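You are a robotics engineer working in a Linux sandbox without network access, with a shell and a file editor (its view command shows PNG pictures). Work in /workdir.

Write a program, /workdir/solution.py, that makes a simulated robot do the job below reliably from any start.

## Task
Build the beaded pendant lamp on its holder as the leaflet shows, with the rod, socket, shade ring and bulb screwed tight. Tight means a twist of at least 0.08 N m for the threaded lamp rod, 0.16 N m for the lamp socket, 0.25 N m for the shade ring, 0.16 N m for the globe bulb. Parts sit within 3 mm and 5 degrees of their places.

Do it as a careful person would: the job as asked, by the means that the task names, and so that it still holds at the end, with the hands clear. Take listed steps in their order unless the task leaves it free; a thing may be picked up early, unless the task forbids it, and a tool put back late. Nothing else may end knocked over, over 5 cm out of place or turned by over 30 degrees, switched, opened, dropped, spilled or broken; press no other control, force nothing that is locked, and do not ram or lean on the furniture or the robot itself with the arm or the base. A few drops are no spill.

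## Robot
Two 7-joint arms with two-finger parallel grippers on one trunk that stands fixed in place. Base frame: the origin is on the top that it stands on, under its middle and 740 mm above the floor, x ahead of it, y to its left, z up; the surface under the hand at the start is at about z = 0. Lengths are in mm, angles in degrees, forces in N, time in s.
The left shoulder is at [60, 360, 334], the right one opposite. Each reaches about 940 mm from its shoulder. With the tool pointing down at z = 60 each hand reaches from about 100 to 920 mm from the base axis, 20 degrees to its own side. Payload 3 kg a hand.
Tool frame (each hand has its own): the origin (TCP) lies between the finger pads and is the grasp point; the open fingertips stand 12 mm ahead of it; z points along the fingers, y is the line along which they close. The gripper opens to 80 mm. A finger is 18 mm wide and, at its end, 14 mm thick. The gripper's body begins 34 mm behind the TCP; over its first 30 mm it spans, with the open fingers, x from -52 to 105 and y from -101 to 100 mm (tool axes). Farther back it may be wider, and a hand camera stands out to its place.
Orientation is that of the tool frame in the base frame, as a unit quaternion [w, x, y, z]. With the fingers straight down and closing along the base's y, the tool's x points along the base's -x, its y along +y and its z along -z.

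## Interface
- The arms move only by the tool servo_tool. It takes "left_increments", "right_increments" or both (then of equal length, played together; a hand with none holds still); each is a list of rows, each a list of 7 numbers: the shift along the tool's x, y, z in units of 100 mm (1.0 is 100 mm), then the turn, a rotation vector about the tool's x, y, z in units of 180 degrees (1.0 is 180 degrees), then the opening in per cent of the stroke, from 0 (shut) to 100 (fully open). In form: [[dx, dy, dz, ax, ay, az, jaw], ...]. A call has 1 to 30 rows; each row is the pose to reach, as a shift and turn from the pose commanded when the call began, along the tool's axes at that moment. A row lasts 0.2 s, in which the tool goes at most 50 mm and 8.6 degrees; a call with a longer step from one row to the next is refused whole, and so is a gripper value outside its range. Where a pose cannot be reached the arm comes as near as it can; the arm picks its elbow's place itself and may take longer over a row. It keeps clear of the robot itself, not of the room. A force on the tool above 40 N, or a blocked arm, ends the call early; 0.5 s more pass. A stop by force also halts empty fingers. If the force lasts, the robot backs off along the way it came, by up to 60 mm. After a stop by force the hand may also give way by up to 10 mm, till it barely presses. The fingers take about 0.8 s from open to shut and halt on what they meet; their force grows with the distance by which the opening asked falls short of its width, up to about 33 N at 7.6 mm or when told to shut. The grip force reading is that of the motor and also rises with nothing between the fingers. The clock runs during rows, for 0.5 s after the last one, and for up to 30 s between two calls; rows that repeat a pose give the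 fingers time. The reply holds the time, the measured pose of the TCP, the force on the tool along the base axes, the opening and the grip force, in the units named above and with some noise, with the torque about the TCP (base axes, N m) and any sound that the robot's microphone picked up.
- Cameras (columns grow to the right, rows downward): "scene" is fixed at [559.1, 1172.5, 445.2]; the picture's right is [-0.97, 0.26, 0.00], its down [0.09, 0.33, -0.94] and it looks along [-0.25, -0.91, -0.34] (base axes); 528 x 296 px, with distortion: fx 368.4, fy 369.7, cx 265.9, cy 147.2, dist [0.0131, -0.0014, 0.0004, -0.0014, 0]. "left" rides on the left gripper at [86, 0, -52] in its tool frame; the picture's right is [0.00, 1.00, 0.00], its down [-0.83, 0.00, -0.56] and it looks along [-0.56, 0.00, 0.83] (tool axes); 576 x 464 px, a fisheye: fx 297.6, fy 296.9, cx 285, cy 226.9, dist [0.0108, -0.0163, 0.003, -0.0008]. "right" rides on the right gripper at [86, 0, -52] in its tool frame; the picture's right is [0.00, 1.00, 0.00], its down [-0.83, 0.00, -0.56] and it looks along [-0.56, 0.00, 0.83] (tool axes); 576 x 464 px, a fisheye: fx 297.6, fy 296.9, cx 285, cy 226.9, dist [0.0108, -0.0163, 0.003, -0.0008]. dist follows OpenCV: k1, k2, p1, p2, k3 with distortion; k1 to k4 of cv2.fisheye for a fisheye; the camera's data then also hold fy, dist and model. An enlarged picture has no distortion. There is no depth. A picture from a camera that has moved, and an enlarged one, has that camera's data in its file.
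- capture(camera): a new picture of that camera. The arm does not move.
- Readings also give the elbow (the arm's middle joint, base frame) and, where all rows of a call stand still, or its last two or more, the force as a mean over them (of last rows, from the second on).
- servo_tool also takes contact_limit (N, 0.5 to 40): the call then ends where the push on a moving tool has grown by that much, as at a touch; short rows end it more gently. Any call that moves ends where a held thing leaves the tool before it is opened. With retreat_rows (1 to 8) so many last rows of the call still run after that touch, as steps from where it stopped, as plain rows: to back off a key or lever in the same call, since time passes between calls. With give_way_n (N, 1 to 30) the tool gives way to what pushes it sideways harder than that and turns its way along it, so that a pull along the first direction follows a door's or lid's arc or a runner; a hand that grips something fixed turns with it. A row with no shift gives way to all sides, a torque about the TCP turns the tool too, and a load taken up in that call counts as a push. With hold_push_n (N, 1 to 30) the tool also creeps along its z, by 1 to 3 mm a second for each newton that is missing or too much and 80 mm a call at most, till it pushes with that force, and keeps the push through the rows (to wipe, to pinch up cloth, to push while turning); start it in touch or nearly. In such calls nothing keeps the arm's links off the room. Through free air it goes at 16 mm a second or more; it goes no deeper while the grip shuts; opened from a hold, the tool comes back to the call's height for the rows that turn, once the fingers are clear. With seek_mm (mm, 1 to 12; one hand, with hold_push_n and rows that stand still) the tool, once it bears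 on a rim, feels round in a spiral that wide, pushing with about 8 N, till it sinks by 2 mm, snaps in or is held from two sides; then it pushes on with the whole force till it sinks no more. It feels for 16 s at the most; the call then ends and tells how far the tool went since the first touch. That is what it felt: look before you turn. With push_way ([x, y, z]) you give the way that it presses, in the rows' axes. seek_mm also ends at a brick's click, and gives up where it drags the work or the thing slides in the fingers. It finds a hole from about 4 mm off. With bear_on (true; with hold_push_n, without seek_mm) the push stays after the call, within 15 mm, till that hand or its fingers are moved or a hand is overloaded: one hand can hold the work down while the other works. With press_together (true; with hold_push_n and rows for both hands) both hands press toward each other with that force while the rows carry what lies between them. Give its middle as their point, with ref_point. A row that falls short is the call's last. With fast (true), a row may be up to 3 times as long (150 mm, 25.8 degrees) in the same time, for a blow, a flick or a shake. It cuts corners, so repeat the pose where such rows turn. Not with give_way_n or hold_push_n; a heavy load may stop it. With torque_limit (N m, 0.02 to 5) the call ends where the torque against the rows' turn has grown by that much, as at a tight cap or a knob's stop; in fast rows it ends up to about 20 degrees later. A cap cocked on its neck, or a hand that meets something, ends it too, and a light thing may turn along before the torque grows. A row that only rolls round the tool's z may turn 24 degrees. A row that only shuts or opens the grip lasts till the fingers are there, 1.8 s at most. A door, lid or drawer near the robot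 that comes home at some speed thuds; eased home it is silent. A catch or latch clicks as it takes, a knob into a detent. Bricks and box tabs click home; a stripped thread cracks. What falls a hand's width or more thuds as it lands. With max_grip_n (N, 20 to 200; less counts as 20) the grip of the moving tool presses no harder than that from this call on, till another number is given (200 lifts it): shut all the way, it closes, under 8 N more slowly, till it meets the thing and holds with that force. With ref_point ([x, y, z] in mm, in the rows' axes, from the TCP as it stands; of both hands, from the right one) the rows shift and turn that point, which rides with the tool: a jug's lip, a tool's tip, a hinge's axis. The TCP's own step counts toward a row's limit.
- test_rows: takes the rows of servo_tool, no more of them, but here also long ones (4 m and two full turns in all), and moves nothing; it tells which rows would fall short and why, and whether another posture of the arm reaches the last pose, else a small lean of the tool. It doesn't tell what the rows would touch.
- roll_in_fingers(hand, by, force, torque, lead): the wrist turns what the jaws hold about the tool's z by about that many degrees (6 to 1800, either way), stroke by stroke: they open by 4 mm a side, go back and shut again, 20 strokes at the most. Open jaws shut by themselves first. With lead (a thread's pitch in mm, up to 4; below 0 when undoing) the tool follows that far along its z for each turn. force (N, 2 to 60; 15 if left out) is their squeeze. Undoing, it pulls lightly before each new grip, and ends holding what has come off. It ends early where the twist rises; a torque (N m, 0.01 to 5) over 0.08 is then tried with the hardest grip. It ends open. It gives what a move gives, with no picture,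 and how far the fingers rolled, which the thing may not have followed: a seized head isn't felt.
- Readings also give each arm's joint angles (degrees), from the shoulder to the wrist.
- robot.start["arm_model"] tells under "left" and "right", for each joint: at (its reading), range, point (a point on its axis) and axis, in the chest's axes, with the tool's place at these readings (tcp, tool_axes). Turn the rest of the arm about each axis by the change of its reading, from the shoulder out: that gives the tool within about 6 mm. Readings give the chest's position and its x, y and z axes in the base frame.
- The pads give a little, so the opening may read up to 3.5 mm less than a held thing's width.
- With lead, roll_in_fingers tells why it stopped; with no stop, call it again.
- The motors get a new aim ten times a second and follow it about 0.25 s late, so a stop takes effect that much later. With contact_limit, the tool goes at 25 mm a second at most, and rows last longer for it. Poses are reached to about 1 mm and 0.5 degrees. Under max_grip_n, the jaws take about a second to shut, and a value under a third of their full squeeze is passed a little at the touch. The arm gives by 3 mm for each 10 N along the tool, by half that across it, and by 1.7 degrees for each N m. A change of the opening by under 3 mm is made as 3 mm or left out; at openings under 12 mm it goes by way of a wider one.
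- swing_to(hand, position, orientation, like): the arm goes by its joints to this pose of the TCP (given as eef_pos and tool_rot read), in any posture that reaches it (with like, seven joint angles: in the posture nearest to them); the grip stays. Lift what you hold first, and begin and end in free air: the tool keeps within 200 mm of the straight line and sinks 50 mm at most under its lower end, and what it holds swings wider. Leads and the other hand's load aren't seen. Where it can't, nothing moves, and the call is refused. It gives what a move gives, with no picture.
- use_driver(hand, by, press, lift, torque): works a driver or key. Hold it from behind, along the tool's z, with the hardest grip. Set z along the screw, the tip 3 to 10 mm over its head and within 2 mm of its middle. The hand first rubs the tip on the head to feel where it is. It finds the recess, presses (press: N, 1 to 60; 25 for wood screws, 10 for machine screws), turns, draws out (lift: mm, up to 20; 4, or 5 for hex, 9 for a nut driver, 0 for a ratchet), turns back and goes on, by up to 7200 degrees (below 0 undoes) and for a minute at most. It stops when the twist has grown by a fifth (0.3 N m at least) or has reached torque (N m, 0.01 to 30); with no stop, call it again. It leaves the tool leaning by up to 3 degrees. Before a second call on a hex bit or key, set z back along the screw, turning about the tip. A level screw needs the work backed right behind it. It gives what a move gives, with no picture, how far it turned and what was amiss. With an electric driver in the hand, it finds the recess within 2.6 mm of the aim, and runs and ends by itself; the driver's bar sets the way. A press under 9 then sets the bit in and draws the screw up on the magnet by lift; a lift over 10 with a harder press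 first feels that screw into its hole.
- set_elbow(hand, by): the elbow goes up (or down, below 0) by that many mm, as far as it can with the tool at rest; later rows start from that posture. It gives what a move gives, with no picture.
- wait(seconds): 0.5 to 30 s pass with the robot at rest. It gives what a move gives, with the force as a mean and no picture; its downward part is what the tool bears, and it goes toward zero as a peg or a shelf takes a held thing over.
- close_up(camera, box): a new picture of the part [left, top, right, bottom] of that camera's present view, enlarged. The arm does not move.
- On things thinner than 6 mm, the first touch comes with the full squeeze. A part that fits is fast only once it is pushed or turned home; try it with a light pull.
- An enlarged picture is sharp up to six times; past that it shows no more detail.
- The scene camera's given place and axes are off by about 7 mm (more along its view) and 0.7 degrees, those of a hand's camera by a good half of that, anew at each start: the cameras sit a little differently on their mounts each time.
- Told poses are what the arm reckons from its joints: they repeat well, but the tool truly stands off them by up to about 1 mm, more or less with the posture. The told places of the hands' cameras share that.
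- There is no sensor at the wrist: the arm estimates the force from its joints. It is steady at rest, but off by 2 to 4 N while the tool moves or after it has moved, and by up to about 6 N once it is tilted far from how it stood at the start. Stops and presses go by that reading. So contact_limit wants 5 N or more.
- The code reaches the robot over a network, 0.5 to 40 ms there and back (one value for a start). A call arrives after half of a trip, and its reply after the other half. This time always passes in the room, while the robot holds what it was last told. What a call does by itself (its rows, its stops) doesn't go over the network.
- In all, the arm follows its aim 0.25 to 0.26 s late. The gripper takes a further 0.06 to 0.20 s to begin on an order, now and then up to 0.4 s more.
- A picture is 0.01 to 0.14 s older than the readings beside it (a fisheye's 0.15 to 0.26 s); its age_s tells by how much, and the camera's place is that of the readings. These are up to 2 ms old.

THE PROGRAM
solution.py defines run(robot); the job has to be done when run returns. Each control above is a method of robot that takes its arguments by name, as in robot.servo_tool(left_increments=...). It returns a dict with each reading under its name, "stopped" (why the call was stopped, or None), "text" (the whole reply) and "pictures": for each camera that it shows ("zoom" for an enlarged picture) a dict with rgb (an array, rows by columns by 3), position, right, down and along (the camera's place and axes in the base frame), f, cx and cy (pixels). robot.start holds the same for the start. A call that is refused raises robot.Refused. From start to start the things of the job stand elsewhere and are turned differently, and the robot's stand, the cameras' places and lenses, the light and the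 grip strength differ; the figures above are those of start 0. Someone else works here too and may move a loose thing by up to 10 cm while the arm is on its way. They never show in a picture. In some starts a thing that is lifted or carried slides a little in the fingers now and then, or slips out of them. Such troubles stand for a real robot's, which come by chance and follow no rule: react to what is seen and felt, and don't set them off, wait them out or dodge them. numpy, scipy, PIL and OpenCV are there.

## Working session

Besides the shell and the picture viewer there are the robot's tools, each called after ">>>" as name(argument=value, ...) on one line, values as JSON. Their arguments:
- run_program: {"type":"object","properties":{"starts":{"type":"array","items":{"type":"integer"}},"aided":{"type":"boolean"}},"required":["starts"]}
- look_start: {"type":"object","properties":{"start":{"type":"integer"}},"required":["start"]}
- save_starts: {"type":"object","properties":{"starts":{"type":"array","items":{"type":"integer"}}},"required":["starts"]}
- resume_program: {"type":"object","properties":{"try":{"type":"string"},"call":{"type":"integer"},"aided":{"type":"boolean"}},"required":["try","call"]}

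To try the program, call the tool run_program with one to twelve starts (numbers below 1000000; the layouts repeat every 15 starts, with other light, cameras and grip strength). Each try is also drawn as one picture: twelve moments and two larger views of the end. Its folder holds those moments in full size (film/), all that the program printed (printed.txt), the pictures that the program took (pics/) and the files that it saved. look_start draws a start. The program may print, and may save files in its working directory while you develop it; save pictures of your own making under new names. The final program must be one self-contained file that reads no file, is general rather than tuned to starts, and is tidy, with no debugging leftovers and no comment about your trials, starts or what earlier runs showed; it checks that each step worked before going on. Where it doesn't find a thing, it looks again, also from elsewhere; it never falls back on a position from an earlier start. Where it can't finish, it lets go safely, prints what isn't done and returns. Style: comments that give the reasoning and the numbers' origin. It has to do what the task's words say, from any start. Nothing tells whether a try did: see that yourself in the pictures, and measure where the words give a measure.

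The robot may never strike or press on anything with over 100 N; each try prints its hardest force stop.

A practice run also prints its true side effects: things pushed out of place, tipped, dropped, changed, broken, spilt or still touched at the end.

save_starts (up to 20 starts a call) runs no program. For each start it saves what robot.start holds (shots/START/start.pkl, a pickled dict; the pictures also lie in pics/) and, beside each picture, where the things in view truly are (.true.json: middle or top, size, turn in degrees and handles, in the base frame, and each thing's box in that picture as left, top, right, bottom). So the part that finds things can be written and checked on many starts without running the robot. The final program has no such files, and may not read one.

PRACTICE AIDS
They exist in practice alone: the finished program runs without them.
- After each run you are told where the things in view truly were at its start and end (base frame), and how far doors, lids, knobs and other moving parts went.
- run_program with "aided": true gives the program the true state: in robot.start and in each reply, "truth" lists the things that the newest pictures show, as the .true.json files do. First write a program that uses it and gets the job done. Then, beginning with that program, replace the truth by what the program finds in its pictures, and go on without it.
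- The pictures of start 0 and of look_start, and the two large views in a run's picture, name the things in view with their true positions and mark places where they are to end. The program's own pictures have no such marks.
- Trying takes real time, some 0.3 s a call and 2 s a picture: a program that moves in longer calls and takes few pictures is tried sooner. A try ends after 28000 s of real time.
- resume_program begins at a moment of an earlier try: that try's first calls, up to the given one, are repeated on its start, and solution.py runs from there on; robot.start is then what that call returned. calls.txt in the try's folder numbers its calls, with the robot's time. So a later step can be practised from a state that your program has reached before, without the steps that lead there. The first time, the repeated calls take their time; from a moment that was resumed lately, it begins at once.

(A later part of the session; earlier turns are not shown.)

```bash
cd /workdir && cat src/10_geometry.py src/20_arm.py
```

```text
from collections import namedtuple

import cv2
import numpy as np
from scipy.optimize import least_squares
from scipy.spatial.transform import Rotation

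UP = np.array([0.0, 0.0, 1.0])
DOWN = np.diag([-1.0, 1.0, -1.0])   # tool axes with the fingers down, closing along y


class Trouble(Exception):
    """A step did not work out; the message says what was seen or felt."""


# ---------------------------------------------------------------- geometry

def unit(v):
    return v / (np.linalg.norm(v, axis=-1, keepdims=True) + 1e-12)


def turn(axis, degrees):
    """Rotation matrix (or a stack of them) about a unit axis."""
    return Rotation.from_rotvec(np.multiply.outer(degrees, axis), degrees=True).as_matrix()


def turn_vector(matrix):
    return Rotation.from_matrix(matrix).as_rotvec(degrees=True)


def turn_onto(a, b):
    """The least rotation that takes the unit vector a to b."""
    return turn(unit(np.cross(a, b)), angle_between(a, b))


def angle_between(a, b):
    return np.degrees(np.arctan2(np.linalg.norm(np.cross(a, b), axis=-1), np.sum(a * b, -1)))


def pointing_down(yaw, pitch=0.0):
    """Tool axes with a level closing line; a positive pitch raises the camera's side."""
    return turn(UP, yaw) @ DOWN @ turn([0, 1, 0], pitch)


def at_height(point, z):
    return np.array([point[0], point[1], z], float)


def apart(a, b):
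    """Distance seen from above."""
    return np.hypot(a[0] - b[0], a[1] - b[1])


class Column:
    """An upright cylinder to keep clear of."""

    def __init__(self, place, radius, top, bottom=-50.0):
        self.place, self.radius, self.top, self.bottom = np.array(place[:2]), radius, top, bottom

    def distance(self, points):
        side = np.hypot(points[..., 0] - self.place[0], points[..., 1] - self.place[1]) - self.radius
        over = np.maximum(points[..., 2] - self.top, self.bottom - points[..., 2])
        return np.hypot(np.maximum(side, 0), np.maximum(over, 0)) + np.minimum(np.maximum(side, over), 0)


class Box:
    """A box to keep clear of; the columns of axes are its edges' directions."""

    def __init__(self, middle, axes, size):
        self.middle, self.axes, self.half = np.array(middle, float), axes, np.array(size) / 2

    def distance(self, points):
        out = np.abs((points - self.middle) @ self.axes) - self.half
        return np.linalg.norm(np.maximum(out, 0), axis=-1) + np.minimum(out.max(-1), 0)


# ---------------------------------------------------------------- arm model and planning

# The trunk as balls (x, y, z, radius): a round foot on the base axis, a plate across it
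# and a pole that leans back.
TRUNK = np.array([[0, 0, 25, 56], [0, 0, 75, 48], [52, 0, 100, 34], [-45, 0, 102, 32], [-80, 0, 106, 36]]
                 + [[-15 - 0.19 * h, 0, 120 + h, 30] for h in range(0, 800, 40)], float)

KEEP_OUT = 34.0     # the controller halts a hand about this far from an arm's foot or shoulder
NO_BALLS = np.zeros((0, 4))


class Linkage:
    """Kinematics of one arm from robot.start["arm_model"], and its shape as balls."""

    def __init__(self, start, side):
        model = start["arm_model"][side]
        axes, origin = np.array(start["chest axes"], float).T, np.array(start["chest position"])
        self.at = np.array(model["at"], float)
        self.low, self.high = np.array(model["range"], float).T
        self.point = np.array(model["point"]) @ axes.T + origin
        self.axis = unit(np.array(model["axis"]) @ axes.T)
        self.tcp = axes @ model["tcp"] + origin
        self.tool = Rotation.from_matrix(axes @ np.array(model["tool_axes"]).T).as_matrix()
        self.cross = np.array([np.cross(np.eye(3), a) for a in self.axis])
        self.link, self.centre, self.radius = map(np.array, zip(*self._shape()))
        # Links that can meet: hand and wrist with the lower links, the forearm's far
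        # half with foot and shoulder, and the hand's body with the forearm.
        a, b = np.meshgrid(self.link, self.link, indexing="ij")
        from_wrist = np.linalg.norm(self.centre - self.point[5], axis=1)
        body = ((self.centre - self.tcp) @ self.tool[:, 2] > -100)[:, None]
        self.pairs = np.nonzero((a >= 6) & (b <= 2) | (a == 7) & (b == 5) & body
                                | (a == 5) & (b <= 1) & (from_wrist < 180)[:, None])

    def _shape(self):
        """(link, centre, radius) of balls that fill the links' outlines in the pictures."""
        shoulder, upper, elbow, wrist = self.point[[1, 2, 3, 5]]
        foot = at_height(shoulder, 0)
        u = unit(upper - shoulder)
        f = self.axis[4] * np.sign(self.axis[4] @ (wrist - elbow))
        mirror = np.sign(self.axis[0, 2])       # the left arm is the right one's mirror image
        a2, a4, a6 = mirror * self.axis[[1, 3, 5]]

        def tool(x, y, z):
            return self.tcp + self.tool @ [x, y, z]

        return [
            (0, foot + [0, 0, 95], 66), (0, foot + [-70, 0, 70], 75), (0, foot + [10, 0, 25], 68),
            (0, foot + [-80, 50, 15], 55), (0, foot + [-80, -50, 15], 55),
            (1, shoulder - 75 * a2, 56), (1, shoulder - 30 * a2, 60), (1, shoulder - 170 * UP, 58),
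            (1, shoulder - 60 * a2 - 60 * UP, 56), (1, shoulder - 120 * UP - 15 * a2, 60),
            (2, shoulder + 30 * a2, 60), (2, shoulder + 75 * a2, 56), (2, shoulder + 170 * u, 58),
            (2, shoulder + 60 * a2 + 60 * u, 56), (2, shoulder + 120 * u + 15 * a2, 60),
            (3, upper - 100 * u, 60), (3, (upper + elbow) / 2 - 45 * u + 30 * a4, 56),
            (3, elbow + 60 * a4, 54), (3, elbow + 20 * a4, 56),
            (4, elbow - 20 * a4, 56), (4, elbow - 60 * a4, 54), (4, wrist - 289 * f, 57),
            (4, (wrist + elbow) / 2 - 147 * f - 30 * a4, 56),
            (5, wrist - 230 * f, 57), (5, wrist - 180 * f + 45 * a6, 45),
            (5, wrist - 135 * f + 80 * a6, 32), (5, wrist - 95 * f + 90 * a6, 34),
            (5, wrist - 50 * f + 92 * a6, 38), (5, wrist + 82 * a6, 48), (5, wrist + 35 * a6, 52),
            (6, wrist, 52), (6, (wrist + tool(0, 0, -207)) / 2, 54), (6, tool(0, 0, -243), 48),
            (6, tool(0, 0, -207), 50), (6, tool(0, 0, -170), 48),
            (7, tool(0, 0, -128), 47), (7, tool(0, -58, -124), 30), (7, tool(0, 58, -124), 30),
            (7, tool(86, 0, -55), 23), (7, tool(62, 0, -85), 15),
            *[(7, tool(-40, y, z), 18) for y in (-10, 10) for z in (-47, -70)],
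            *[(7, tool(0, y, -86), 32) for y in (-72, -36, 0, 36, 72)],
            *[(7, tool(0, y, -58), 25) for y in (-80, -48, -16, 16, 48, 80)]]

    def frames(self, q):
        """Rotation and shift of the eight links, for each row of joint angles."""
        angle = np.radians(q - self.at)[..., None, None]
        rot, shift = np.empty((len(q), 8, 3, 3)), np.zeros((len(q), 8, 3))
        rot[:, 0] = np.eye(3)
        for j, k in enumerate(self.cross):
            joint = np.eye(3) + np.sin(angle[:, j]) * k + (1 - np.cos(angle[:, j])) * (k @ k)
            rot[:, j + 1] = rot[:, j] @ joint
            shift[:, j + 1] = shift[:, j] + (rot[:, j] - rot[:, j + 1]) @ self.point[j]
        return rot, shift

    def pose(self, q):
        rot, shift = self.frames(np.atleast_2d(q))
        return rot[:, 7] @ self.tcp + shift[:, 7], rot[:, 7] @ self.tool

    def balls(self, q, extra=NO_BALLS):
        """Centres and radii of the arm's balls, then of extra ones given in tool axes."""
        link = np.r_[self.link, np.full(len(extra), 7)]
        centre = np.r_[self.centre, self.tcp + extra[:, :3] @ self.tool.T]
        rot, shift = self.frames(np.atleast_2d(q))
        centres = np.einsum("nmab,mb->nma", rot[:, link], centre) + shift[:, link]
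        return centres, np.r_[self.radius, extra[:, 3]]

    def solve(self, q, place, axes, steps=40):
        """Least joint motion from each row of q to the pose, which is also how servo_tool
        moves the arm. Gives the angles and whether they reach it."""
        q = np.array(np.atleast_2d(q), float)
        for step in range(steps + 1):
            rot, shift = self.frames(q)
            tcp = rot[:, 7] @ self.tcp + shift[:, 7]
            twist = Rotation.from_matrix(axes @ (rot[:, 7] @ self.tool).transpose(0, 2, 1)).as_rotvec()
            error = np.c_[(place - tcp) / 300, twist]       # 300 mm weigh as much as a radian
            worst = np.abs(error).max(1)
            if step == steps or worst.max() < 1e-4:
                return q, worst < 2e-3
            axis = np.einsum("njab,jb->nja", rot[:, :7], self.axis)
            point = np.einsum("njab,jb->nja", rot[:, :7], self.point) + shift[:, :7]
            jac = np.concatenate([np.cross(axis, tcp[:, None] - point) / 300, axis], 2)
            square = jac.transpose(0, 2, 1) @ jac + 1e-3 * np.eye(6)
            change = np.degrees(jac @ np.linalg.solve(square, error[..., None]))[..., 0]
            change /= np.maximum(1, np.abs(change).max(1, keepdims=True) / 25)
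            q = np.clip(q + change, self.low + 2, self.high - 2)

    def slack(self, q):
        """Degrees left to the nearest joint limit."""
        return np.minimum(q - self.low, self.high - q).min(-1)


def finger_balls(opening):
    """The fingers in tool axes: 18 x 14 mm at the ends, splayed outward farther back."""
    half = opening / 2
    return np.array([[0, s * (half + out), z, r] for s in (-1, 1)
                     for out, z, r in ((7, 2, 10), (12, -12, 11), (24, -26, 12))], float)


def gaps(centres, radius, balls):
    """For each posture and each of its balls, the gap to the nearest of other balls."""
    squares = (centres ** 2).sum(2)[..., None] + (balls[:, :3] ** 2).sum(1)
    between = np.sqrt(np.maximum(squares - 2 * centres @ balls[:, :3].T, 0))
    return (between - balls[:, 3]).min(2) - radius


Approach = namedtuple("Approach", "cost place axes above there")    # above, there: joint angles


class Space:
    """The room that one arm has among the things on the table, the trunk and the other arm."""

    def __init__(self, linkage, solids, other, opening, load):
        self.linkage, self.solids, self.other = linkage, solids, other
        self.extra = np.r_[finger_balls(opening), load]

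    def clearances(self, q):
        """For each row of joint angles, the mm left between the arm and itself, to the other
        arm, from its links to the things about, and from fingers and load to them."""
        arm = self.linkage
        centres, radius = arm.balls(q, self.extra)
        link = np.r_[arm.link, np.full(len(self.extra), 8)]         # 8: fingers and load
        shy = radius + np.where(link == 8, 10, KEEP_OUT)
        a, b = arm.pairs
        own = np.linalg.norm(centres[:, a] - centres[:, b], axis=2) - radius[b]
        own = (own - np.where((link[a] > 5) & (link[b] <= 1), shy[a], radius[a])).min(1)
        a, b = link == 8, link <= 2
        tips = np.linalg.norm(centres[:, a, None] - centres[:, None, b], axis=3)
        own = np.minimum(own, (tips - shy[a, None] - radius[b]).min((1, 2)))
        other = gaps(centres, shy, self.other)[:, link > 1].min(1)
        # The balls fit the links more loosely than the hand, so these are given some mm more.
        grown = (radius + np.select([link == 8, link == 7], [0, 2], 10))[link > 2]
        centres, link = centres[:, link > 2], link[link > 2]
        things = gaps(centres, grown, TRUNK)
        for solid in self.solids:
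            things = np.minimum(things, solid.distance(centres) - grown)
        table = (centres[..., 2] - grown)[:, link < 8]
        links = np.minimum(things[:, link < 8], table + 3).min(1)
        return np.c_[own, other, links, things[:, link == 8].min(1)]

    def gap(self, q):
        return self.clearances(q).min(1)

    def is_free(self, a, b, need):
        """Whether the straight way in joint space keeps the clearance need(q)."""
        q = np.linspace(a, b, int(np.abs(b - a).max() / 2.5) + 2)
        return all((self.gap(part) >= need(part)).all() for part in (q[::5], q))

    def route(self, start, goal, rng, margin=20.0):
        """Postures to pass on the way from start to goal, or None. Two trees of free
        postures grow from the ends till they meet; then the corners are cut."""
        ends = np.array([start, goal])
        spare = np.minimum(self.gap(ends) - 1, margin)
        floor = min(self.linkage.pose(ends)[0][:, 2].min() - 15, 100)

        def need(q):
            # Near an end the arm may be as close to things as it is there.
            away = np.abs(q[:, None] - ends).max(2)
            wanted = np.minimum((spare + np.maximum(away - 8, 0) * 0.6).min(1), margin)
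            return np.where(self.linkage.pose(q)[0][:, 2] < floor, np.inf, wanted)

        if self.is_free(start, goal, need):
            return [goal]
        trees = [[(start, None)], [(goal, None)]]
        for attempt in range(900):
            mine, theirs = trees[attempt % 2], trees[1 - attempt % 2]
            aim = start + rng.uniform() * (goal - start) + rng.normal(0, 20 + attempt / 8, 7)
            aim = np.clip(aim, self.linkage.low + 4, self.linkage.high - 4)
            near = min(mine, key=lambda node: np.linalg.norm(node[0] - aim))
            aim = near[0] + (aim - near[0]) * min(1, rng.uniform(10, 50) / np.abs(aim - near[0]).max())
            if not self.is_free(near[0], aim, need):
                continue
            mine.append((aim, near))
            across = min(theirs, key=lambda node: np.linalg.norm(node[0] - aim))
            if self.is_free(aim, across[0], need):
                halves = [[], []]
                for half, node in zip(halves, (across, mine[-1]) if attempt % 2 else (mine[-1], across)):
                    while node:
                        half.append(node[0])
                        node = node[1]
                return self._shorten(halves[0][::-1] + halves[1], need)[1:]
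        return None

    def _shorten(self, way, need):
        short, i = [way[0]], 0
        while i < len(way) - 1:
            i = next(j for j in range(len(way) - 1, i, -1) if j == i + 1 or self.is_free(way[i], way[j], need))
            short.append(way[i])
        for share in (0.6, 0.4, 0.25):
            for i in range(1, len(short) - 1):
                pulled = short[i] + share * ((short[i - 1] + short[i + 1]) / 2 - short[i])
                if self.is_free(short[i - 1], pulled, need) and self.is_free(pulled, short[i + 1], need):
                    short[i] = pulled
        return short

    def approaches(self, places, axes, rise, now, rng, sweep=0.0, tries=1200):
        """Ways to come straight down by rise mm onto one of the given poses, best first.
        With sweep the wrist must also be free to roll that many degrees either way."""
        arm = self.linkage
        index = rng.integers(len(axes), size=tries)
        seeds = rng.uniform(arm.low, arm.high, (tries, 7))
        seeds[::3] = np.clip(now + rng.normal(0, 1, seeds[::3].shape) * [15, 10, 15, 10, 15, 10, 70],
                             arm.low, arm.high)

        def cost(q, clear, slack):
            """Room and distance from the joints' ends count most; then a short way there and
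            a forearm that is not twisted, from which the other places are easy to reach."""
            travel = np.abs(q - now) @ [1, 1, 1, 1, 0.8, 0.8, 0.35]
            room = (120 / (np.maximum(clear, 0) + 4)).sum(1) + 150 / (np.maximum(slack, 0) + 2)
            return np.where((clear.min(1) > 0) & (slack >= 2), room + travel / 25 + (q[:, 4] / 50) ** 2, np.inf)

        for kept in (60, 200):      # the second round searches near the best of the first
            there, ok = arm.solve(seeds, places[index], axes[index], 25)
            if not ok.any():
                return []
            there, index = there[ok], index[ok]
            clear, slack = self.clearances(there), arm.slack(there)
            order = np.lexsort((-np.minimum(clear.min(1), slack - 2), cost(there, clear, slack)))[:kept]
            there, index, clear, slack = there[order], index[order], clear[order], slack[order]
            if kept == 60:
                seeds = np.repeat(there, 10, 0) + rng.normal(0, 10, (10 * len(there), 7))
                index = (np.repeat(index, 10) + rng.integers(-2, 3, len(seeds))) % len(axes)
        for roll in np.linspace(-sweep, sweep, 9) if sweep else ():
            rolled = there + [0, 0, 0, 0, 0, 0, roll]
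            clear, slack = np.minimum(clear, self.clearances(rolled)), np.minimum(slack, arm.slack(rolled))
        above = there
        for height in np.linspace(0, rise, int(np.ceil(rise / 15)) + 1)[1:]:
            above, ok = arm.solve(above, places[index] + height * UP, axes[index], 8)
            clear = np.minimum(clear, self.clearances(above))
            slack = np.minimum(slack, np.where(ok, arm.slack(above), 0))
        costs = cost(above, clear, slack)
        return [Approach(costs[i], places[index[i]], axes[index[i]], above[i], there[i])
                for i in np.argsort(costs) if np.isfinite(costs[i])]
```

```bash
cd /workdir && cat src/30_hand.py src/35_parts.py
```

```text
# ---------------------------------------------------------------- moving one arm

class Hand:
    """One arm with its gripper. The readings are shared and always the newest."""

    def __init__(self, robot, readings, side, rng):
        self.robot, self.readings, self.side, self.rng = robot, readings, side, rng
        self.linkage = Linkage(robot.start, side)
        self.base = at_height(self.linkage.point[1], 0)
        self.other = None           # the other hand
        self.load = NO_BALLS        # what it carries, as balls in tool axes
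        self.opening = self.width
        self.take_stock()

    def read(self, name):
        return np.array(self.readings[f"{self.side}_{name}"], float)

    @property
    def place(self):
        return self.read("eef_pos")

    @property
    def axes(self):
        return Rotation.from_quat(np.roll(self.read("tool_rot"), -1)).as_matrix()

    @property
    def joints(self):
        return self.read("joint angles")

    @property
    def width(self):
        return float(self.read("gripper_width"))

    def take_stock(self):
        """Rows count from the commanded pose; where that is unknown, the measured one stands in."""
        self.aim, self.aim_axes = self.place, self.axes

    def order(self, control, **arguments):
        """Use a control; gives the reason why it stopped early, or an empty text."""
        reply = getattr(self.robot, control)(**arguments)
        self.readings.update(reply)
        stopped = reply["stopped"] or ""
        if "left the tool" in stopped:
            self.take_stock()
            raise Trouble("it slipped out of the fingers")
        return stopped

    def rows(self, place, axes, step, twist):
        shift = self.aim_axes.T @ (place - self.aim)
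        roll = turn_vector(self.aim_axes.T @ axes)
        count = int(np.ceil(max(1, np.linalg.norm(shift) / step, np.linalg.norm(roll) / twist)))
        return [[*(shift * share / 100).tolist(), *(roll * share / 180).tolist(), min(self.opening / 0.8, 100.0)]
                for share in np.arange(1, count + 1) / count]

    def move(self, place=None, axes=None, opening=None, step=20.0, twist=8.0, dwell=0, **options):
        """Straight to a pose, in rows of so many mm and degrees; gives why it stopped early."""
        place = self.aim if place is None else np.array(place, float)
        axes = self.aim_axes if axes is None else axes
        if opening is not None:
            self.opening = float(min(opening, 80))
        rows = self.rows(place, axes, max(step, np.linalg.norm(place - self.aim) / 24), twist)
        stopped = self.order("servo_tool", **{f"{self.side}_increments": rows + rows[-1:] * dwell}, **options)
        if stopped or "hold_push_n" in options or np.linalg.norm(self.place - place) > 5:
            self.take_stock()
        else:
            self.aim, self.aim_axes = place, axes
        return stopped

    def settle(self, place, axes):
        """Go to a pose in free air and take out what the arm lags behind its aim."""
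        for _ in range(3):
            self.move(place, axes)
            if np.linalg.norm(self.place - place) < 0.6 and np.abs(turn_vector(self.axes.T @ axes)).max() < 0.4:
                return
            self.take_stock()
        if np.linalg.norm(self.place - place) > 2:
            raise Trouble("the arm falls short of its place")

    def reaches(self, place, axes=None):
        """Whether the controller would let the tool go straight to that pose."""
        rows = self.rows(place, self.aim_axes if axes is None else axes, 10, 8)
        return "every row is in reach" in self.robot.test_rows(**{f"{self.side}_increments": rows})["text"]

    def swing(self, posture):
        """To a nearby posture by the joints; whether the controller took it."""
        place, axes = (value[0] for value in self.linkage.pose(posture))
        try:
            stopped = self.order("swing_to", hand=self.side, position=place.tolist(), like=posture.tolist(),
                                 orientation=np.roll(Rotation.from_matrix(axes).as_quat(), 1).tolist())
        except self.robot.Refused:
            return False
        self.aim, self.aim_axes = place, axes
        if stopped:
            self.take_stock()
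            raise Trouble(f"the {self.side} arm was stopped on its way ({stopped})")
        return True

    def balls(self):
        centres, radius = self.linkage.balls(self.joints, np.r_[finger_balls(self.opening), self.load])
        return np.c_[centres[0], radius]

    def stem(self):
        """The part of the arm that cannot make way for the other one."""
        foot = self.linkage.link == 0
        return np.r_[np.c_[self.linkage.centre[foot], self.linkage.radius[foot]],
                     [[*at_height(self.base, z), 62] for z in range(170, 360, 40)]]

    def space(self, solids, other=None):
        return Space(self.linkage, solids, self.other.balls() if other is None else other, self.opening, self.load)

    def travel(self, posture, solids):
        """Round the solids to a posture, in legs short enough that swing_to keeps to the plan."""
        space = self.space(solids)
        for leg in (60, 30, 30, 30, 15, 15, 15, 15):
            way = space.route(self.joints, posture, self.rng)
            if way and all(self._follow(corner, leg) for corner in way):
                return
        raise Trouble(f"the {self.side} arm finds no way")

    def _follow(self, corner, leg):
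        start = self.joints
        count = int((np.abs(corner - start) * [1, 1, 1, 1, 1, 1, 0.5]).max() / leg) + 1
        for posture in np.linspace(start, corner, count + 1)[1:]:
            if not (self.swing(posture) or self.swing((self.joints + posture) / 2) and self.swing(posture)):
                # swing_to shuns tightly folded postures; plain rows take the arm out of them.
                step = (posture - self.joints) * min(1, 15 / np.abs(posture - self.joints).max())
                self.move(*(value[0] for value in self.linkage.pose(self.joints + step)), contact_limit=15)
                return False
        return True

    def make_room(self, postures, solids):
        """Rest where the other arm, in and between those postures, has the most room."""
        centres, radius = self.other.linkage.balls(
            np.concatenate([np.linspace(a, b, 5) for a, b in zip(postures, postures[1:])]))
        moving = self.other.linkage.link > 1
        busy = np.c_[centres[:, moving].reshape(-1, 3), np.tile(radius[moving], len(centres))]
        # Rest postures: the upper arm near upright and the hand folded in or raised.
        rests = np.array([self.joints] + [[heading, lean, 0, elbow, 0, wrist, -45]
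                                          for heading in range(-150, 151, 15)
                                          for lean, elbow, wrist in ((-25, 130, 75), (-10, 75, 90), (15, 70, 90))])
        room = np.minimum(self.space([], busy).clearances(rests)[:, 1], 70)
        score = room - np.abs(rests - self.joints)[:, :4].sum(1) / 25
        score[1:] -= np.where(self.space(solids).gap(rests[1:]) > 25, 4, np.inf)
        if score.argmax() > 0:
            self.travel(rests[score.argmax()], solids)


# ---------------------------------------------------------------- the parts

class Lathe:
    """A turned shape, given by its half section: (radius, height) corners, anticlockwise."""

    ANGLES = np.linspace(0, 2 * np.pi, 73)
    CELL = 0.25

    def __init__(self, section):
        self.corners = corners = np.array(section, float)
        self.radius, self.height = corners.max(0)
        sides = np.roll(corners, -1, 0) - corners
        normals = unit(sides[:, ::-1] * [1, -1])
        before = np.roll(normals, 1, 0)
        sharp = np.sum(normals * before, 1) < 0.85          # bends of over 30 degrees show as rims
        self.rims = corners[sharp & (corners[:, 0] > 0)]
        first = np.where(sharp[:, None], normals, unit(normals + before))
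        last = np.where(np.roll(sharp, -1)[:, None], normals, np.roll(first, -1, 0))
        counts = np.clip(np.linalg.norm(sides, axis=1) / 1.5, 2, 20).astype(int)
        self.skin = np.concatenate([np.linspace([*c, *a], [*(c + s), *b], n)       # r, z and their normal
                                    for c, s, a, b, n in zip(corners, sides, first, last, counts)])
        filled = np.zeros(np.int32(corners.max(0)[::-1] / self.CELL) + 9, np.uint8)
        cv2.fillPoly(filled, [np.int32(corners / self.CELL + [0, 4])], 1)
        self.filled = cv2.erode(filled, np.ones((3, 3))) > 0

    def outline(self, pose, eye):
        """Points on the rims and the silhouette that are seen from eye, and the edges' directions."""
        foot, axis = pose
        ahead = unit(np.cross(np.cross(axis, eye - foot + 1e-6), axis))
        frame = np.c_[ahead, np.cross(axis, ahead), axis]
        eye = (eye - foot) @ frame
        out = np.c_[np.cos(self.ANGLES), np.sin(self.ANGLES), 0 * self.ANGLES]

        def spun(rz):
            return rz[:, 0, None, None] * out + rz[:, 1, None, None] * UP

        points, along = [spun(self.rims).reshape(-1, 3)], [np.tile(np.cross(UP, out), (len(self.rims), 1))]
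        skin = np.dstack([spun(self.skin[:, :2]), spun(self.skin[:, 2:])])
        facing = np.sum((eye - skin[..., :3]) * skin[..., 3:], 2)
        for a, b in ((np.s_[:-1], np.s_[1:]), (np.s_[:, :-1], np.s_[:, 1:])):
            flips = (facing[a] * facing[b] < 0) & (np.abs(skin[a] - skin[b])[..., :3].max(2) > 1e-3)
            share = (facing[a][flips] / (facing[a] - facing[b])[flips])[:, None]
            edge = skin[a][flips] * (1 - share) + skin[b][flips] * share
            points.append(edge[:, :3])
            along.append(unit(np.cross(edge[:, 3:], eye - edge[:, :3])))
        points, along = np.concatenate(points), np.concatenate(along)
        # A point is hidden if the way from it to the eye leads through the body.
        way = points[:, None] + unit(eye - points)[:, None] * np.geomspace(0.8, 2.5 * self.radius, 60)[:, None]
        r = np.minimum(np.hypot(way[..., 0], way[..., 1]) / self.CELL, self.filled.shape[1] - 1)
        z = np.clip(way[..., 2] / self.CELL + 4, 0, self.filled.shape[0] - 1)
        seen = ~self.filled[z.astype(int), r.astype(int)].any(1)
        return points[seen] @ frame.T + foot, along[seen] @ frame.T


def bead(radius, height):
    """An ellipsoid (radius over the ribs) with flat ends and a chamfered bore."""
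    end = np.arccos(11 / radius)
    belly = [(radius * np.cos(a), height / 2 * (1 + np.sin(a) / np.sin(end))) for a in np.linspace(-end, end, 9)]
    return [(5.7, 1), (6.7, 0), *belly, (6.7, height), (5.7, height - 1)]


class Part(Lathe):
    """A kind of part. grip: height of the TCP above its foot; width: what the jaws read there;
    wall: distance of the gripped wall from its axis; stands: height of its foot where it is laid
    out; lies: tilt of its axis when it lies on its side; even: whether both ends are alike."""

    def __init__(self, name, section, grip, width, wall=0.0, stands=0.0, lies=90.0, even=False):
        super().__init__(section)
        self.name, self.grip, self.width, self.wall = name, grip, width, wall
        self.stands, self.lies, self.even = stands, lies, even


# The sections were measured in calibrated close-ups; they are good to about 0.2 mm.
ROD = Part("rod", [(0, 0), (4, 0), (5, 1), (5, 9), (8.3, 9), (8.3, 16), (5, 16), (5, 193), (4, 194), (0, 194)],
           grip=181, width=9.6, stands=14, lies=91)
CANOPY = Part("canopy", [(5.6, 27), (57, 8), (57, 0), (60, 0), (60, 11), (14, 28.5), (14, 38.9), (13, 40),
                         (6.6, 40), (5.6, 39)], grip=41.5, width=27, lies=None)
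COLLAR = Part("collar", [(5.6, 1), (6.6, 0), (10.5, 0), (12, 1.5), (12, 10.5), (10.5, 12), (6.6, 12), (5.6, 11)],
              grip=13.5, width=23, even=True)
LARGE = Part("large bead", bead(25.8, 42), grip=24, width=50, even=True)
MEDIUM = Part("medium bead", bead(21.5, 35), grip=20.5, width=41, even=True)
SMALL = Part("small bead", bead(17, 28), grip=17, width=32.5, even=True)
CUP = Part("socket cup", [(5.6, 0), (22.5, 0), (23.5, 1), (23.5, 13.5), (23, 14), (21, 14), (20, 13), (20, 3.7),
                          (5.6, 3.7)], grip=13.5, width=46)
SOCKET = Part("socket", [(5, 0), (18.8, 0), (18.8, 13), (23, 13), (23, 15), (18.8, 15), (18.8, 46.5), (17.3, 48),
                         (14.6, 48), (13.4, 46.8), (13.4, 26), (5, 26)], grip=40, width=37, lies=97.5)
SHADE = Part("shade", [(19.4, 0), (70, 0), (70, 40), (67, 40), (66.5, 3.5), (19.4, 3.5)],
             grip=31, width=2.5, wall=68.5, lies=None)
RING = Part("shade ring", [(19.4, 0), (25.3, 0), (26, 1), (26, 12), (25.3, 13), (20.4, 13), (19.4, 11.8)],
            grip=13.5, width=51, even=True)
BULB = Part("bulb", [(0, 0), (9.5, 0), (12.3, 3), (12.3, 21), (14.7, 21),
                     *[(24 * np.cos(a), 52.5 + 24 * np.sin(a)) for a in np.radians(np.linspace(-42, 90, 12))]],
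            grip=54, width=46, stands=6, lies=77)
```

```bash
cd /workdir && cat src/40_view.py src/45_holder.py src/46_fixtures.py
```

```text
# ---------------------------------------------------------------- pictures

class View:
    """A picture with its camera. The mount (shift in mm and turn in degrees, in the camera's
    own axes) says how the camera truly sits compared with its told pose."""

    def __init__(self, picture, mount, robot_balls=NO_BALLS):
        self.rgb, self.robot_balls = picture["rgb"], robot_balls
        self.size = np.array(self.rgb.shape[1::-1])
        self.centre = np.array([picture["cx"], picture["cy"]])
        self.focal = np.array([picture["f"], picture.get("fy", picture["f"])])
        self.fisheye = picture["dist"] if picture.get("model") == "fisheye" else None
        self.told_place = np.array(picture["position"], float)
        self.told_axes = Rotation.from_matrix(np.c_[picture["right"], picture["down"], picture["along"]]).as_matrix()
        self._edges, self._free = {}, None
        self.remount(mount)

    def remount(self, mount):
        self.place = self.told_place + self.told_axes @ mount[:3]
        self.axes = self.told_axes @ Rotation.from_rotvec(mount[3:], degrees=True).as_matrix()
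        return self

    def _bend(self, angle):
        return angle * np.polyval([*self.fisheye[::-1], 1], angle ** 2)

    def project(self, points):
        local = (points - self.place) @ self.axes
        if self.fisheye is None:
            return self.centre + self.focal * local[..., :2] / np.maximum(local[..., 2:], 1e-3)
        off = np.linalg.norm(local[..., :2], axis=-1, keepdims=True) + 1e-9
        angle = np.minimum(np.arctan2(off, local[..., 2:]), 1.6)
        return self.centre + self.focal * local[..., :2] / off * self._bend(angle)

    def rays(self, pixels):
        flat = (pixels - self.centre) / self.focal
        off = np.linalg.norm(flat, axis=-1, keepdims=True) + 1e-9
        table = np.linspace(0, 1.6, 200)
        angle = np.arctan(off) if self.fisheye is None else np.interp(off, self._bend(table), table)
        return np.concatenate([flat / off * np.sin(angle), np.cos(angle)], -1) @ self.axes.T

    def on_level(self, pixels, z):
        """Where the pixels' rays meet the height z; rays that never do end far away."""
        rays = self.rays(pixels)
        return self.place + rays * (self.place[2] - z) / np.maximum(-rays[..., 2:], 1e-3)

    def shows(self, pixels, border=0):
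        return ((pixels >= border) & (pixels <= self.size - 1 - border)).all(-1)

    def scale(self, point):
        """Pixels for each mm at that point."""
        return np.abs(self.project(point + self.axes[:, 0] / 2) - self.project(point - self.axes[:, 0] / 2))[0]

    def unhidden(self, points):
        """Whether points lie in the picture, and not behind the robot."""
        if self._free is None:
            rays = self.rays(np.dstack(np.meshgrid(*(np.arange(2.0, n, 4) for n in self.size))))
            towards = self.robot_balls[:, :3] - self.place
            grazing = (towards ** 2).sum(1) - (1.3 * self.robot_balls[:, 3]) ** 2      # balls miss the corners
            self._free = (rays @ towards[grazing > 0].T < np.sqrt(grazing[grazing > 0])).all(2)
            self._free &= rays @ self.axes[:, 2] > 0.45         # the fisheye's corners are black
        pixels = self.project(points)
        cells = np.clip(pixels // 4, 0, np.array(self._free.shape[::-1]) - 1).astype(int)
        return self.shows(pixels, 2) & self._free[cells[..., 1], cells[..., 0]]

    def colours(self):
        """Logarithms of red over green, of blue over green and of the brightness."""
        red, green, blue = cv2.split(np.log(cv2.GaussianBlur(self.rgb.astype(np.float32), (0, 0), 1.2) + 8))
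        return np.dstack([red - green, blue - green, (red + green + blue) / 3])

    def edges(self, blur):
        """The picture's structure tensor at that blur in pixels: two channels for the edges'
        doubled direction and one for their strength. Logarithms make it alike in any light."""
        blur = round(1.25 ** round(np.log(max(blur, 1)) / np.log(1.25)), 2)
        if blur not in self._edges:
            smooth = cv2.GaussianBlur(np.log(self.rgb.astype(np.float32) + 12), (0, 0), blur)
            x, y = (cv2.Sobel(smooth, -1, *order, scale=blur / 8) for order in ((1, 0), (0, 1)))
            mix = np.ones((1, 3)) / 3
            self._edges[blur] = cv2.merge([cv2.transform(c, mix) for c in (x * x - y * y, 2 * x * y, x * x + y * y)])
        return self._edges[blur]

    def trace(self, points, along):
        """An outline in the picture: the indices of the points kept, their pixels and normals."""
        pixels = self.project(points)
        normals = unit(self.project(points + 0.1 * along) - pixels)[:, ::-1] * [1, -1]
        cells = np.round(pixels / max(2.0, self.scale(points.mean(0)) * 0.7)) @ [1, 9999]
        kept = np.unique(cells, return_index=True)[1]           # where points crowd, one stands for all
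        return kept, pixels[kept], normals[kept]


def sample(image, pixels):
    """An image's values at a row or a grid of pixels."""
    values = cv2.remap(image, np.float32(pixels if pixels.ndim == 3 else pixels[None]), None, cv2.INTER_LINEAR)
    return values if pixels.ndim == 3 else values[0]


FAINT = 0.02 ** 2       # edge strength that counts half: a step of about 5 % in brightness


def doubled(normals):
    return np.c_[normals[:, 0] ** 2 - normals[:, 1] ** 2, 2 * normals[:, 0] * normals[:, 1]]


def agreement(view, outline, blur):
    """How well the picture's edges follow an outline: near 1 on true edges, 0 by chance."""
    _, pixels, normals = view.trace(*outline)
    edges = sample(view.edges(blur * view.scale(outline[0].mean(0))), pixels)
    return np.mean(np.sum(edges[:, :2] * doubled(normals), 1) / (edges[:, 2] + FAINT))


def slide(view, outline, reach, blur):
    """Shift an outline over the picture by up to reach mm. Gives the best agreement, and the
    ray on which the outline's middle then lies."""
    middle = outline[0].mean(0)
    scale = view.scale(middle)
    step = max(1, int(blur * scale))
    edges = view.edges(blur * scale)[::step, ::step]
    field = edges[..., :2] / (edges[..., 2:] + FAINT)
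    _, pixels, normals = view.trace(*outline)
    span = int(reach * scale / step) + 1
    cells = np.round(pixels / step).astype(int) + span
    field = np.pad(field, ((2 * span,) * 2, (2 * span,) * 2, (0, 0)))
    total = np.zeros((2 * span + 1, 2 * span + 1, 2), np.float32)
    for (x, y), weight in zip(cells, doubled(normals).astype(np.float32)):
        if 0 <= x < field.shape[1] - 2 * span and 0 <= y < field.shape[0] - 2 * span:
            total += field[y:y + 2 * span + 1, x:x + 2 * span + 1] * weight
    total = total.sum(2) / len(cells)
    best = np.array(np.unravel_index(total.argmax(), total.shape)[::-1])
    return total.max(), view.rays(view.project(middle) + (best - span) * step)


def pair_up(view, outline, reach):
    """For an outline's points, the nearest edges within reach mm. Gives a function that tells,
    for those points in a new place, how many mm they miss these edges by, weighted."""
    scale = view.scale(outline[0].mean(0))
    kept, pixels, normals = view.trace(*outline)
    offsets = np.linspace(-1, 1, 17) * max(reach * scale, 2.5)
    edges = sample(view.edges(reach * scale / 4), pixels[:, None] + offsets[:, None] * normals[:, None])
    across = np.maximum(np.sum(edges[..., :2] * doubled(normals)[:, None], 2), 0)
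    strength = np.sqrt(across)
    left, mid, right = strength[:, :-2], strength[:, 1:-1], strength[:, 2:]
    merit = (mid > left) * (mid >= right) * np.sqrt(mid) * np.exp(-np.linspace(-1, 1, 15) ** 2)
    pick = np.arange(len(kept)), merit.argmax(1)
    finer = (left - right)[pick] / np.minimum(2 * (left - 2 * mid + right)[pick], -1e-9)
    found = pixels + normals * (offsets[1:-1][pick[1]] + np.clip(finer, -1, 1) * (offsets[1] - offsets[0]))[:, None]
    weight = (merit[pick] > 0) * (across / (edges[..., 2] + FAINT))[:, 1:-1][pick]
    return lambda points: weight * np.sum((view.project(points[kept]) - found) * normals, 1) / scale


def solve(misses, start, spread, tolerance):
    """Robust Gauss-Newton steps on misses(x), with x kept near 0 by its spread. Misses beyond
    the tolerance fade out; as neighbours err alike, all of them weigh as much as 30 would."""
    x = np.array(start, float)
    miss = misses(x)
    slope = np.array([misses(x + 0.05 * row) - miss for row in np.eye(len(x))]).T / 0.05
    change = np.zeros(len(x))
    for _ in range(8):
        weight = 30 / len(miss) / 0.15 ** 2 / (1 + ((miss + slope @ change) / tolerance) ** 2) ** 2
        firm = np.diag(np.array(spread, float) ** -2)
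        change = -np.linalg.solve(slope.T * weight @ slope + firm, slope.T * weight @ miss + firm @ x)
    return x + change


Pose = namedtuple("Pose", "foot axis")


def fit(views, shape, pose, spread):
    """Lay a shape's outline on the pictures' edges. The spread says how far it may be from
    the given pose: sideways and in height (mm), and in tilt (degrees)."""
    middle = pose.foot + pose.axis * shape.height / 2
    across = np.linalg.svd(pose.axis[None])[2][1:]

    def moved(x):
        rotation = Rotation.from_rotvec(x[3:] @ across, degrees=True).as_matrix()
        return rotation, middle + x[:3] - rotation @ middle

    x, found = np.zeros(5), pose
    for reach in (3.0, 2.0, 1.2, 0.8, 0.6):
        rotation, shift = moved(x)
        outlines = [shape.outline(found, view.place) for view in views]
        pairs = [(pair_up(view, outline, reach), (outline[0] - shift) @ rotation) for view, outline in zip(views, outlines)]

        def misses(x):
            rotation, shift = moved(x)
            return np.concatenate([miss(points @ rotation.T + shift) for miss, points in pairs])

        x = solve(misses, x, np.array(spread)[[0, 0, 1, 2, 2]], reach / 2)
        rotation, shift = moved(x)
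        found = Pose(rotation @ pose.foot + shift, rotation @ pose.axis)
    return found


BUSH = Lathe([(5.2, 21), (10, 21), (10, 33.8), (9.2, 34.8), (6.1, 34.9), (5.2, 33.7)])


def holder_outline(eye):
    """Board, strap, screw heads and bush, in the holder's own axes (x along the strap)."""
    points, along = ([part] for part in BUSH.outline(Pose(np.zeros(3), UP), eye))
    for corner in ([80, 80, 18], [48, 11, 21]):
        corners = np.array([[1, 1, 1], [-1, 1, 1], [-1, -1, 1], [1, -1, 1]]) * corner
        for a, b in zip(corners, np.roll(corners, 1, 0)):
            points.append(np.linspace(a, b, int(np.abs(b - a).max() / 4))[1:-1])
            along.append(np.tile(unit(b - a), (len(points[-1]), 1)))
    out = turn(UP, np.arange(0, 360, 20.0))[..., 0]
    for screw in [(x, y, 18.5) for x in (-68, 68) for y in (-68, 68)] + [(-36, 0, 21.5), (36, 0, 21.5)]:
        points.append(screw + 3.6 * out)
        along.append(np.cross(UP, out))
    return np.concatenate(points), np.concatenate(along)


def calibrate(views, place, yaw):
    """Find how the hand cameras sit, and the holder's place and yaw, so that all views of it
    agree. views holds a list for each hand."""
    def unpack(x):
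        for mount, own in zip(x[4:].reshape(-1, 6), views):
            for view in own:
                view.remount(mount)
        return turn(UP, yaw + x[3]), place + x[:3]

    x = np.zeros(4 + 6 * len(views))
    spread = [10, 10, 0.3, 5] + [3, 3, 7, 0.4, 0.4, 0.4] * len(views)      # the cameras' stated errors
    for reach in (10, 10, 6, 4, 2.5, 1.5, 1, 1):
        axes, origin = unpack(x)
        pairs = []
        for view in sum(views, []):
            points, along = holder_outline((view.place - origin) @ axes)
            pairs.append((pair_up(view, (points @ axes.T + origin, along @ axes.T), reach), points))

        def misses(x):
            axes, origin = unpack(x)
            return np.concatenate([miss(points @ axes.T + origin) for miss, points in pairs])

        x = solve(misses, x, spread, reach / 2)
    axes, origin = unpack(x)
    return origin, yaw + x[3], x[4:].reshape(-1, 6), [np.sqrt(np.mean(miss(points @ axes.T + origin)**2)).round(2) for miss, points in pairs]


# ---------------------------------------------------------------- finding the fixed things

CELL = 5.0
PLAN = np.stack(np.meshgrid(np.arange(-350, 1000, CELL), np.arange(-900, 900, CELL), 0.0, indexing="ij"), -1)[:, :, 0]


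def ramp(values, low, high):
    return np.clip((values - low) / (high - low), 0, 1)


def top_colour(view):
    """The colour of the bare top, which the robot's feet stand on."""
    near = PLAN[(np.abs(PLAN[..., 0] - 150) < 80) & (np.abs(PLAN[..., 1]) < 300)]
    near = near[view.unhidden(near)]
    return np.median(sample(view.colours(), view.project(near)), 0)


def materials(view, top):
    """For each pixel, how much it looks like the bare top, like wood and like paper.
    Shadows shift the top's colour by up to 0.08 and darken it by 0.5; things differ by more."""
    change = view.colours() - top
    bare = 1 - ramp(np.linalg.norm(change / [0.09, 0.09, 0.7], axis=2), 0.8, 1.2)
    wood = ramp(change[..., 0] - change[..., 1], 0.28, 0.42)
    paper = (1 - bare) * (1 - wood) * ramp(change[..., 2], 0.1, 0.45)
    return np.float32(np.dstack([bare, wood, paper]))


def patch(xs, ys, z, weights):
    """Marks on a level grid: x, y, z and shares of the weights for (bare, wood, paper)."""
    return [(x, y, z, *np.array(weights) / (len(xs) * len(ys))) for x in xs for y in ys]


def wooden(half_x, half_y, z):
    """Marks for a wooden thing: wood just inside its outline and the bare top outside."""
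    marks = []
    for out, weights in ((-7, (0, 1 / 8, 0)), (14, (1 / 8, -1 / 4, 0))):
        xs, ys = np.linspace(-1, 1, 7) * (half_x + out), np.linspace(-1, 1, 7) * (half_y + out)
        marks += patch(xs, ys[[0, -1]], z, 2 * np.array(weights)) + patch(xs[[0, -1]], ys, z, 2 * np.array(weights))
    return marks


LEAN = 27.0     # the leaflet is a sheet of 420 x 297 mm that leans back; its origin is its foot edge
LEAFLET_MARKS = (patch([8], np.linspace(-195, 195, 11), 15, (0, 0, 0.25))
                 + patch([-8], np.linspace(-195, 195, 11), 0, (0.25, 0, 0))
                 + [mark for z in (40, 120, 200, 250) for x in [z * np.tan(np.radians(LEAN))]
                    for mark in patch([x], [-200, -100, 0, 100, 200], z, (0, 0, 0.125)) + patch([x], [-222, 222], z, (0, 0, -0.1))])


def best_place(looks, marks, yaws):
    """Where on the top, and how turned, a thing's marks fit best: (score, place, yaw).
    looks holds views with their materials; what no view shows counts for nothing."""
    marks = np.array(marks)
    levels = {}
    for z in set(marks[:, 2]):
        seen = [view.unhidden(PLAN + z * UP)[..., None] for view, _ in looks]
        total = sum(sample(image, view.project(PLAN + z * UP)) * ok for (view, image), ok in zip(looks, seen))
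        levels[z] = np.pad(np.float32(total / np.maximum(sum(seen), 1)), ((60, 60), (60, 60), (0, 0)))
    layers = [levels[mark[2]] @ np.float32(mark[3:]) for mark in marks]
    best = (-np.inf, None, None)
    for yaw in yaws:
        cells = np.round(marks[:, :3] @ turn(UP, yaw).T / CELL).astype(int) + 60
        score = sum(layer[x:x + PLAN.shape[0], y:y + PLAN.shape[1]] for layer, (x, y, _) in zip(layers, cells))
        if score.max() > best[0]:
            best = (score.max(), PLAN.reshape(-1, 3)[score.argmax()], yaw)
    return best
```

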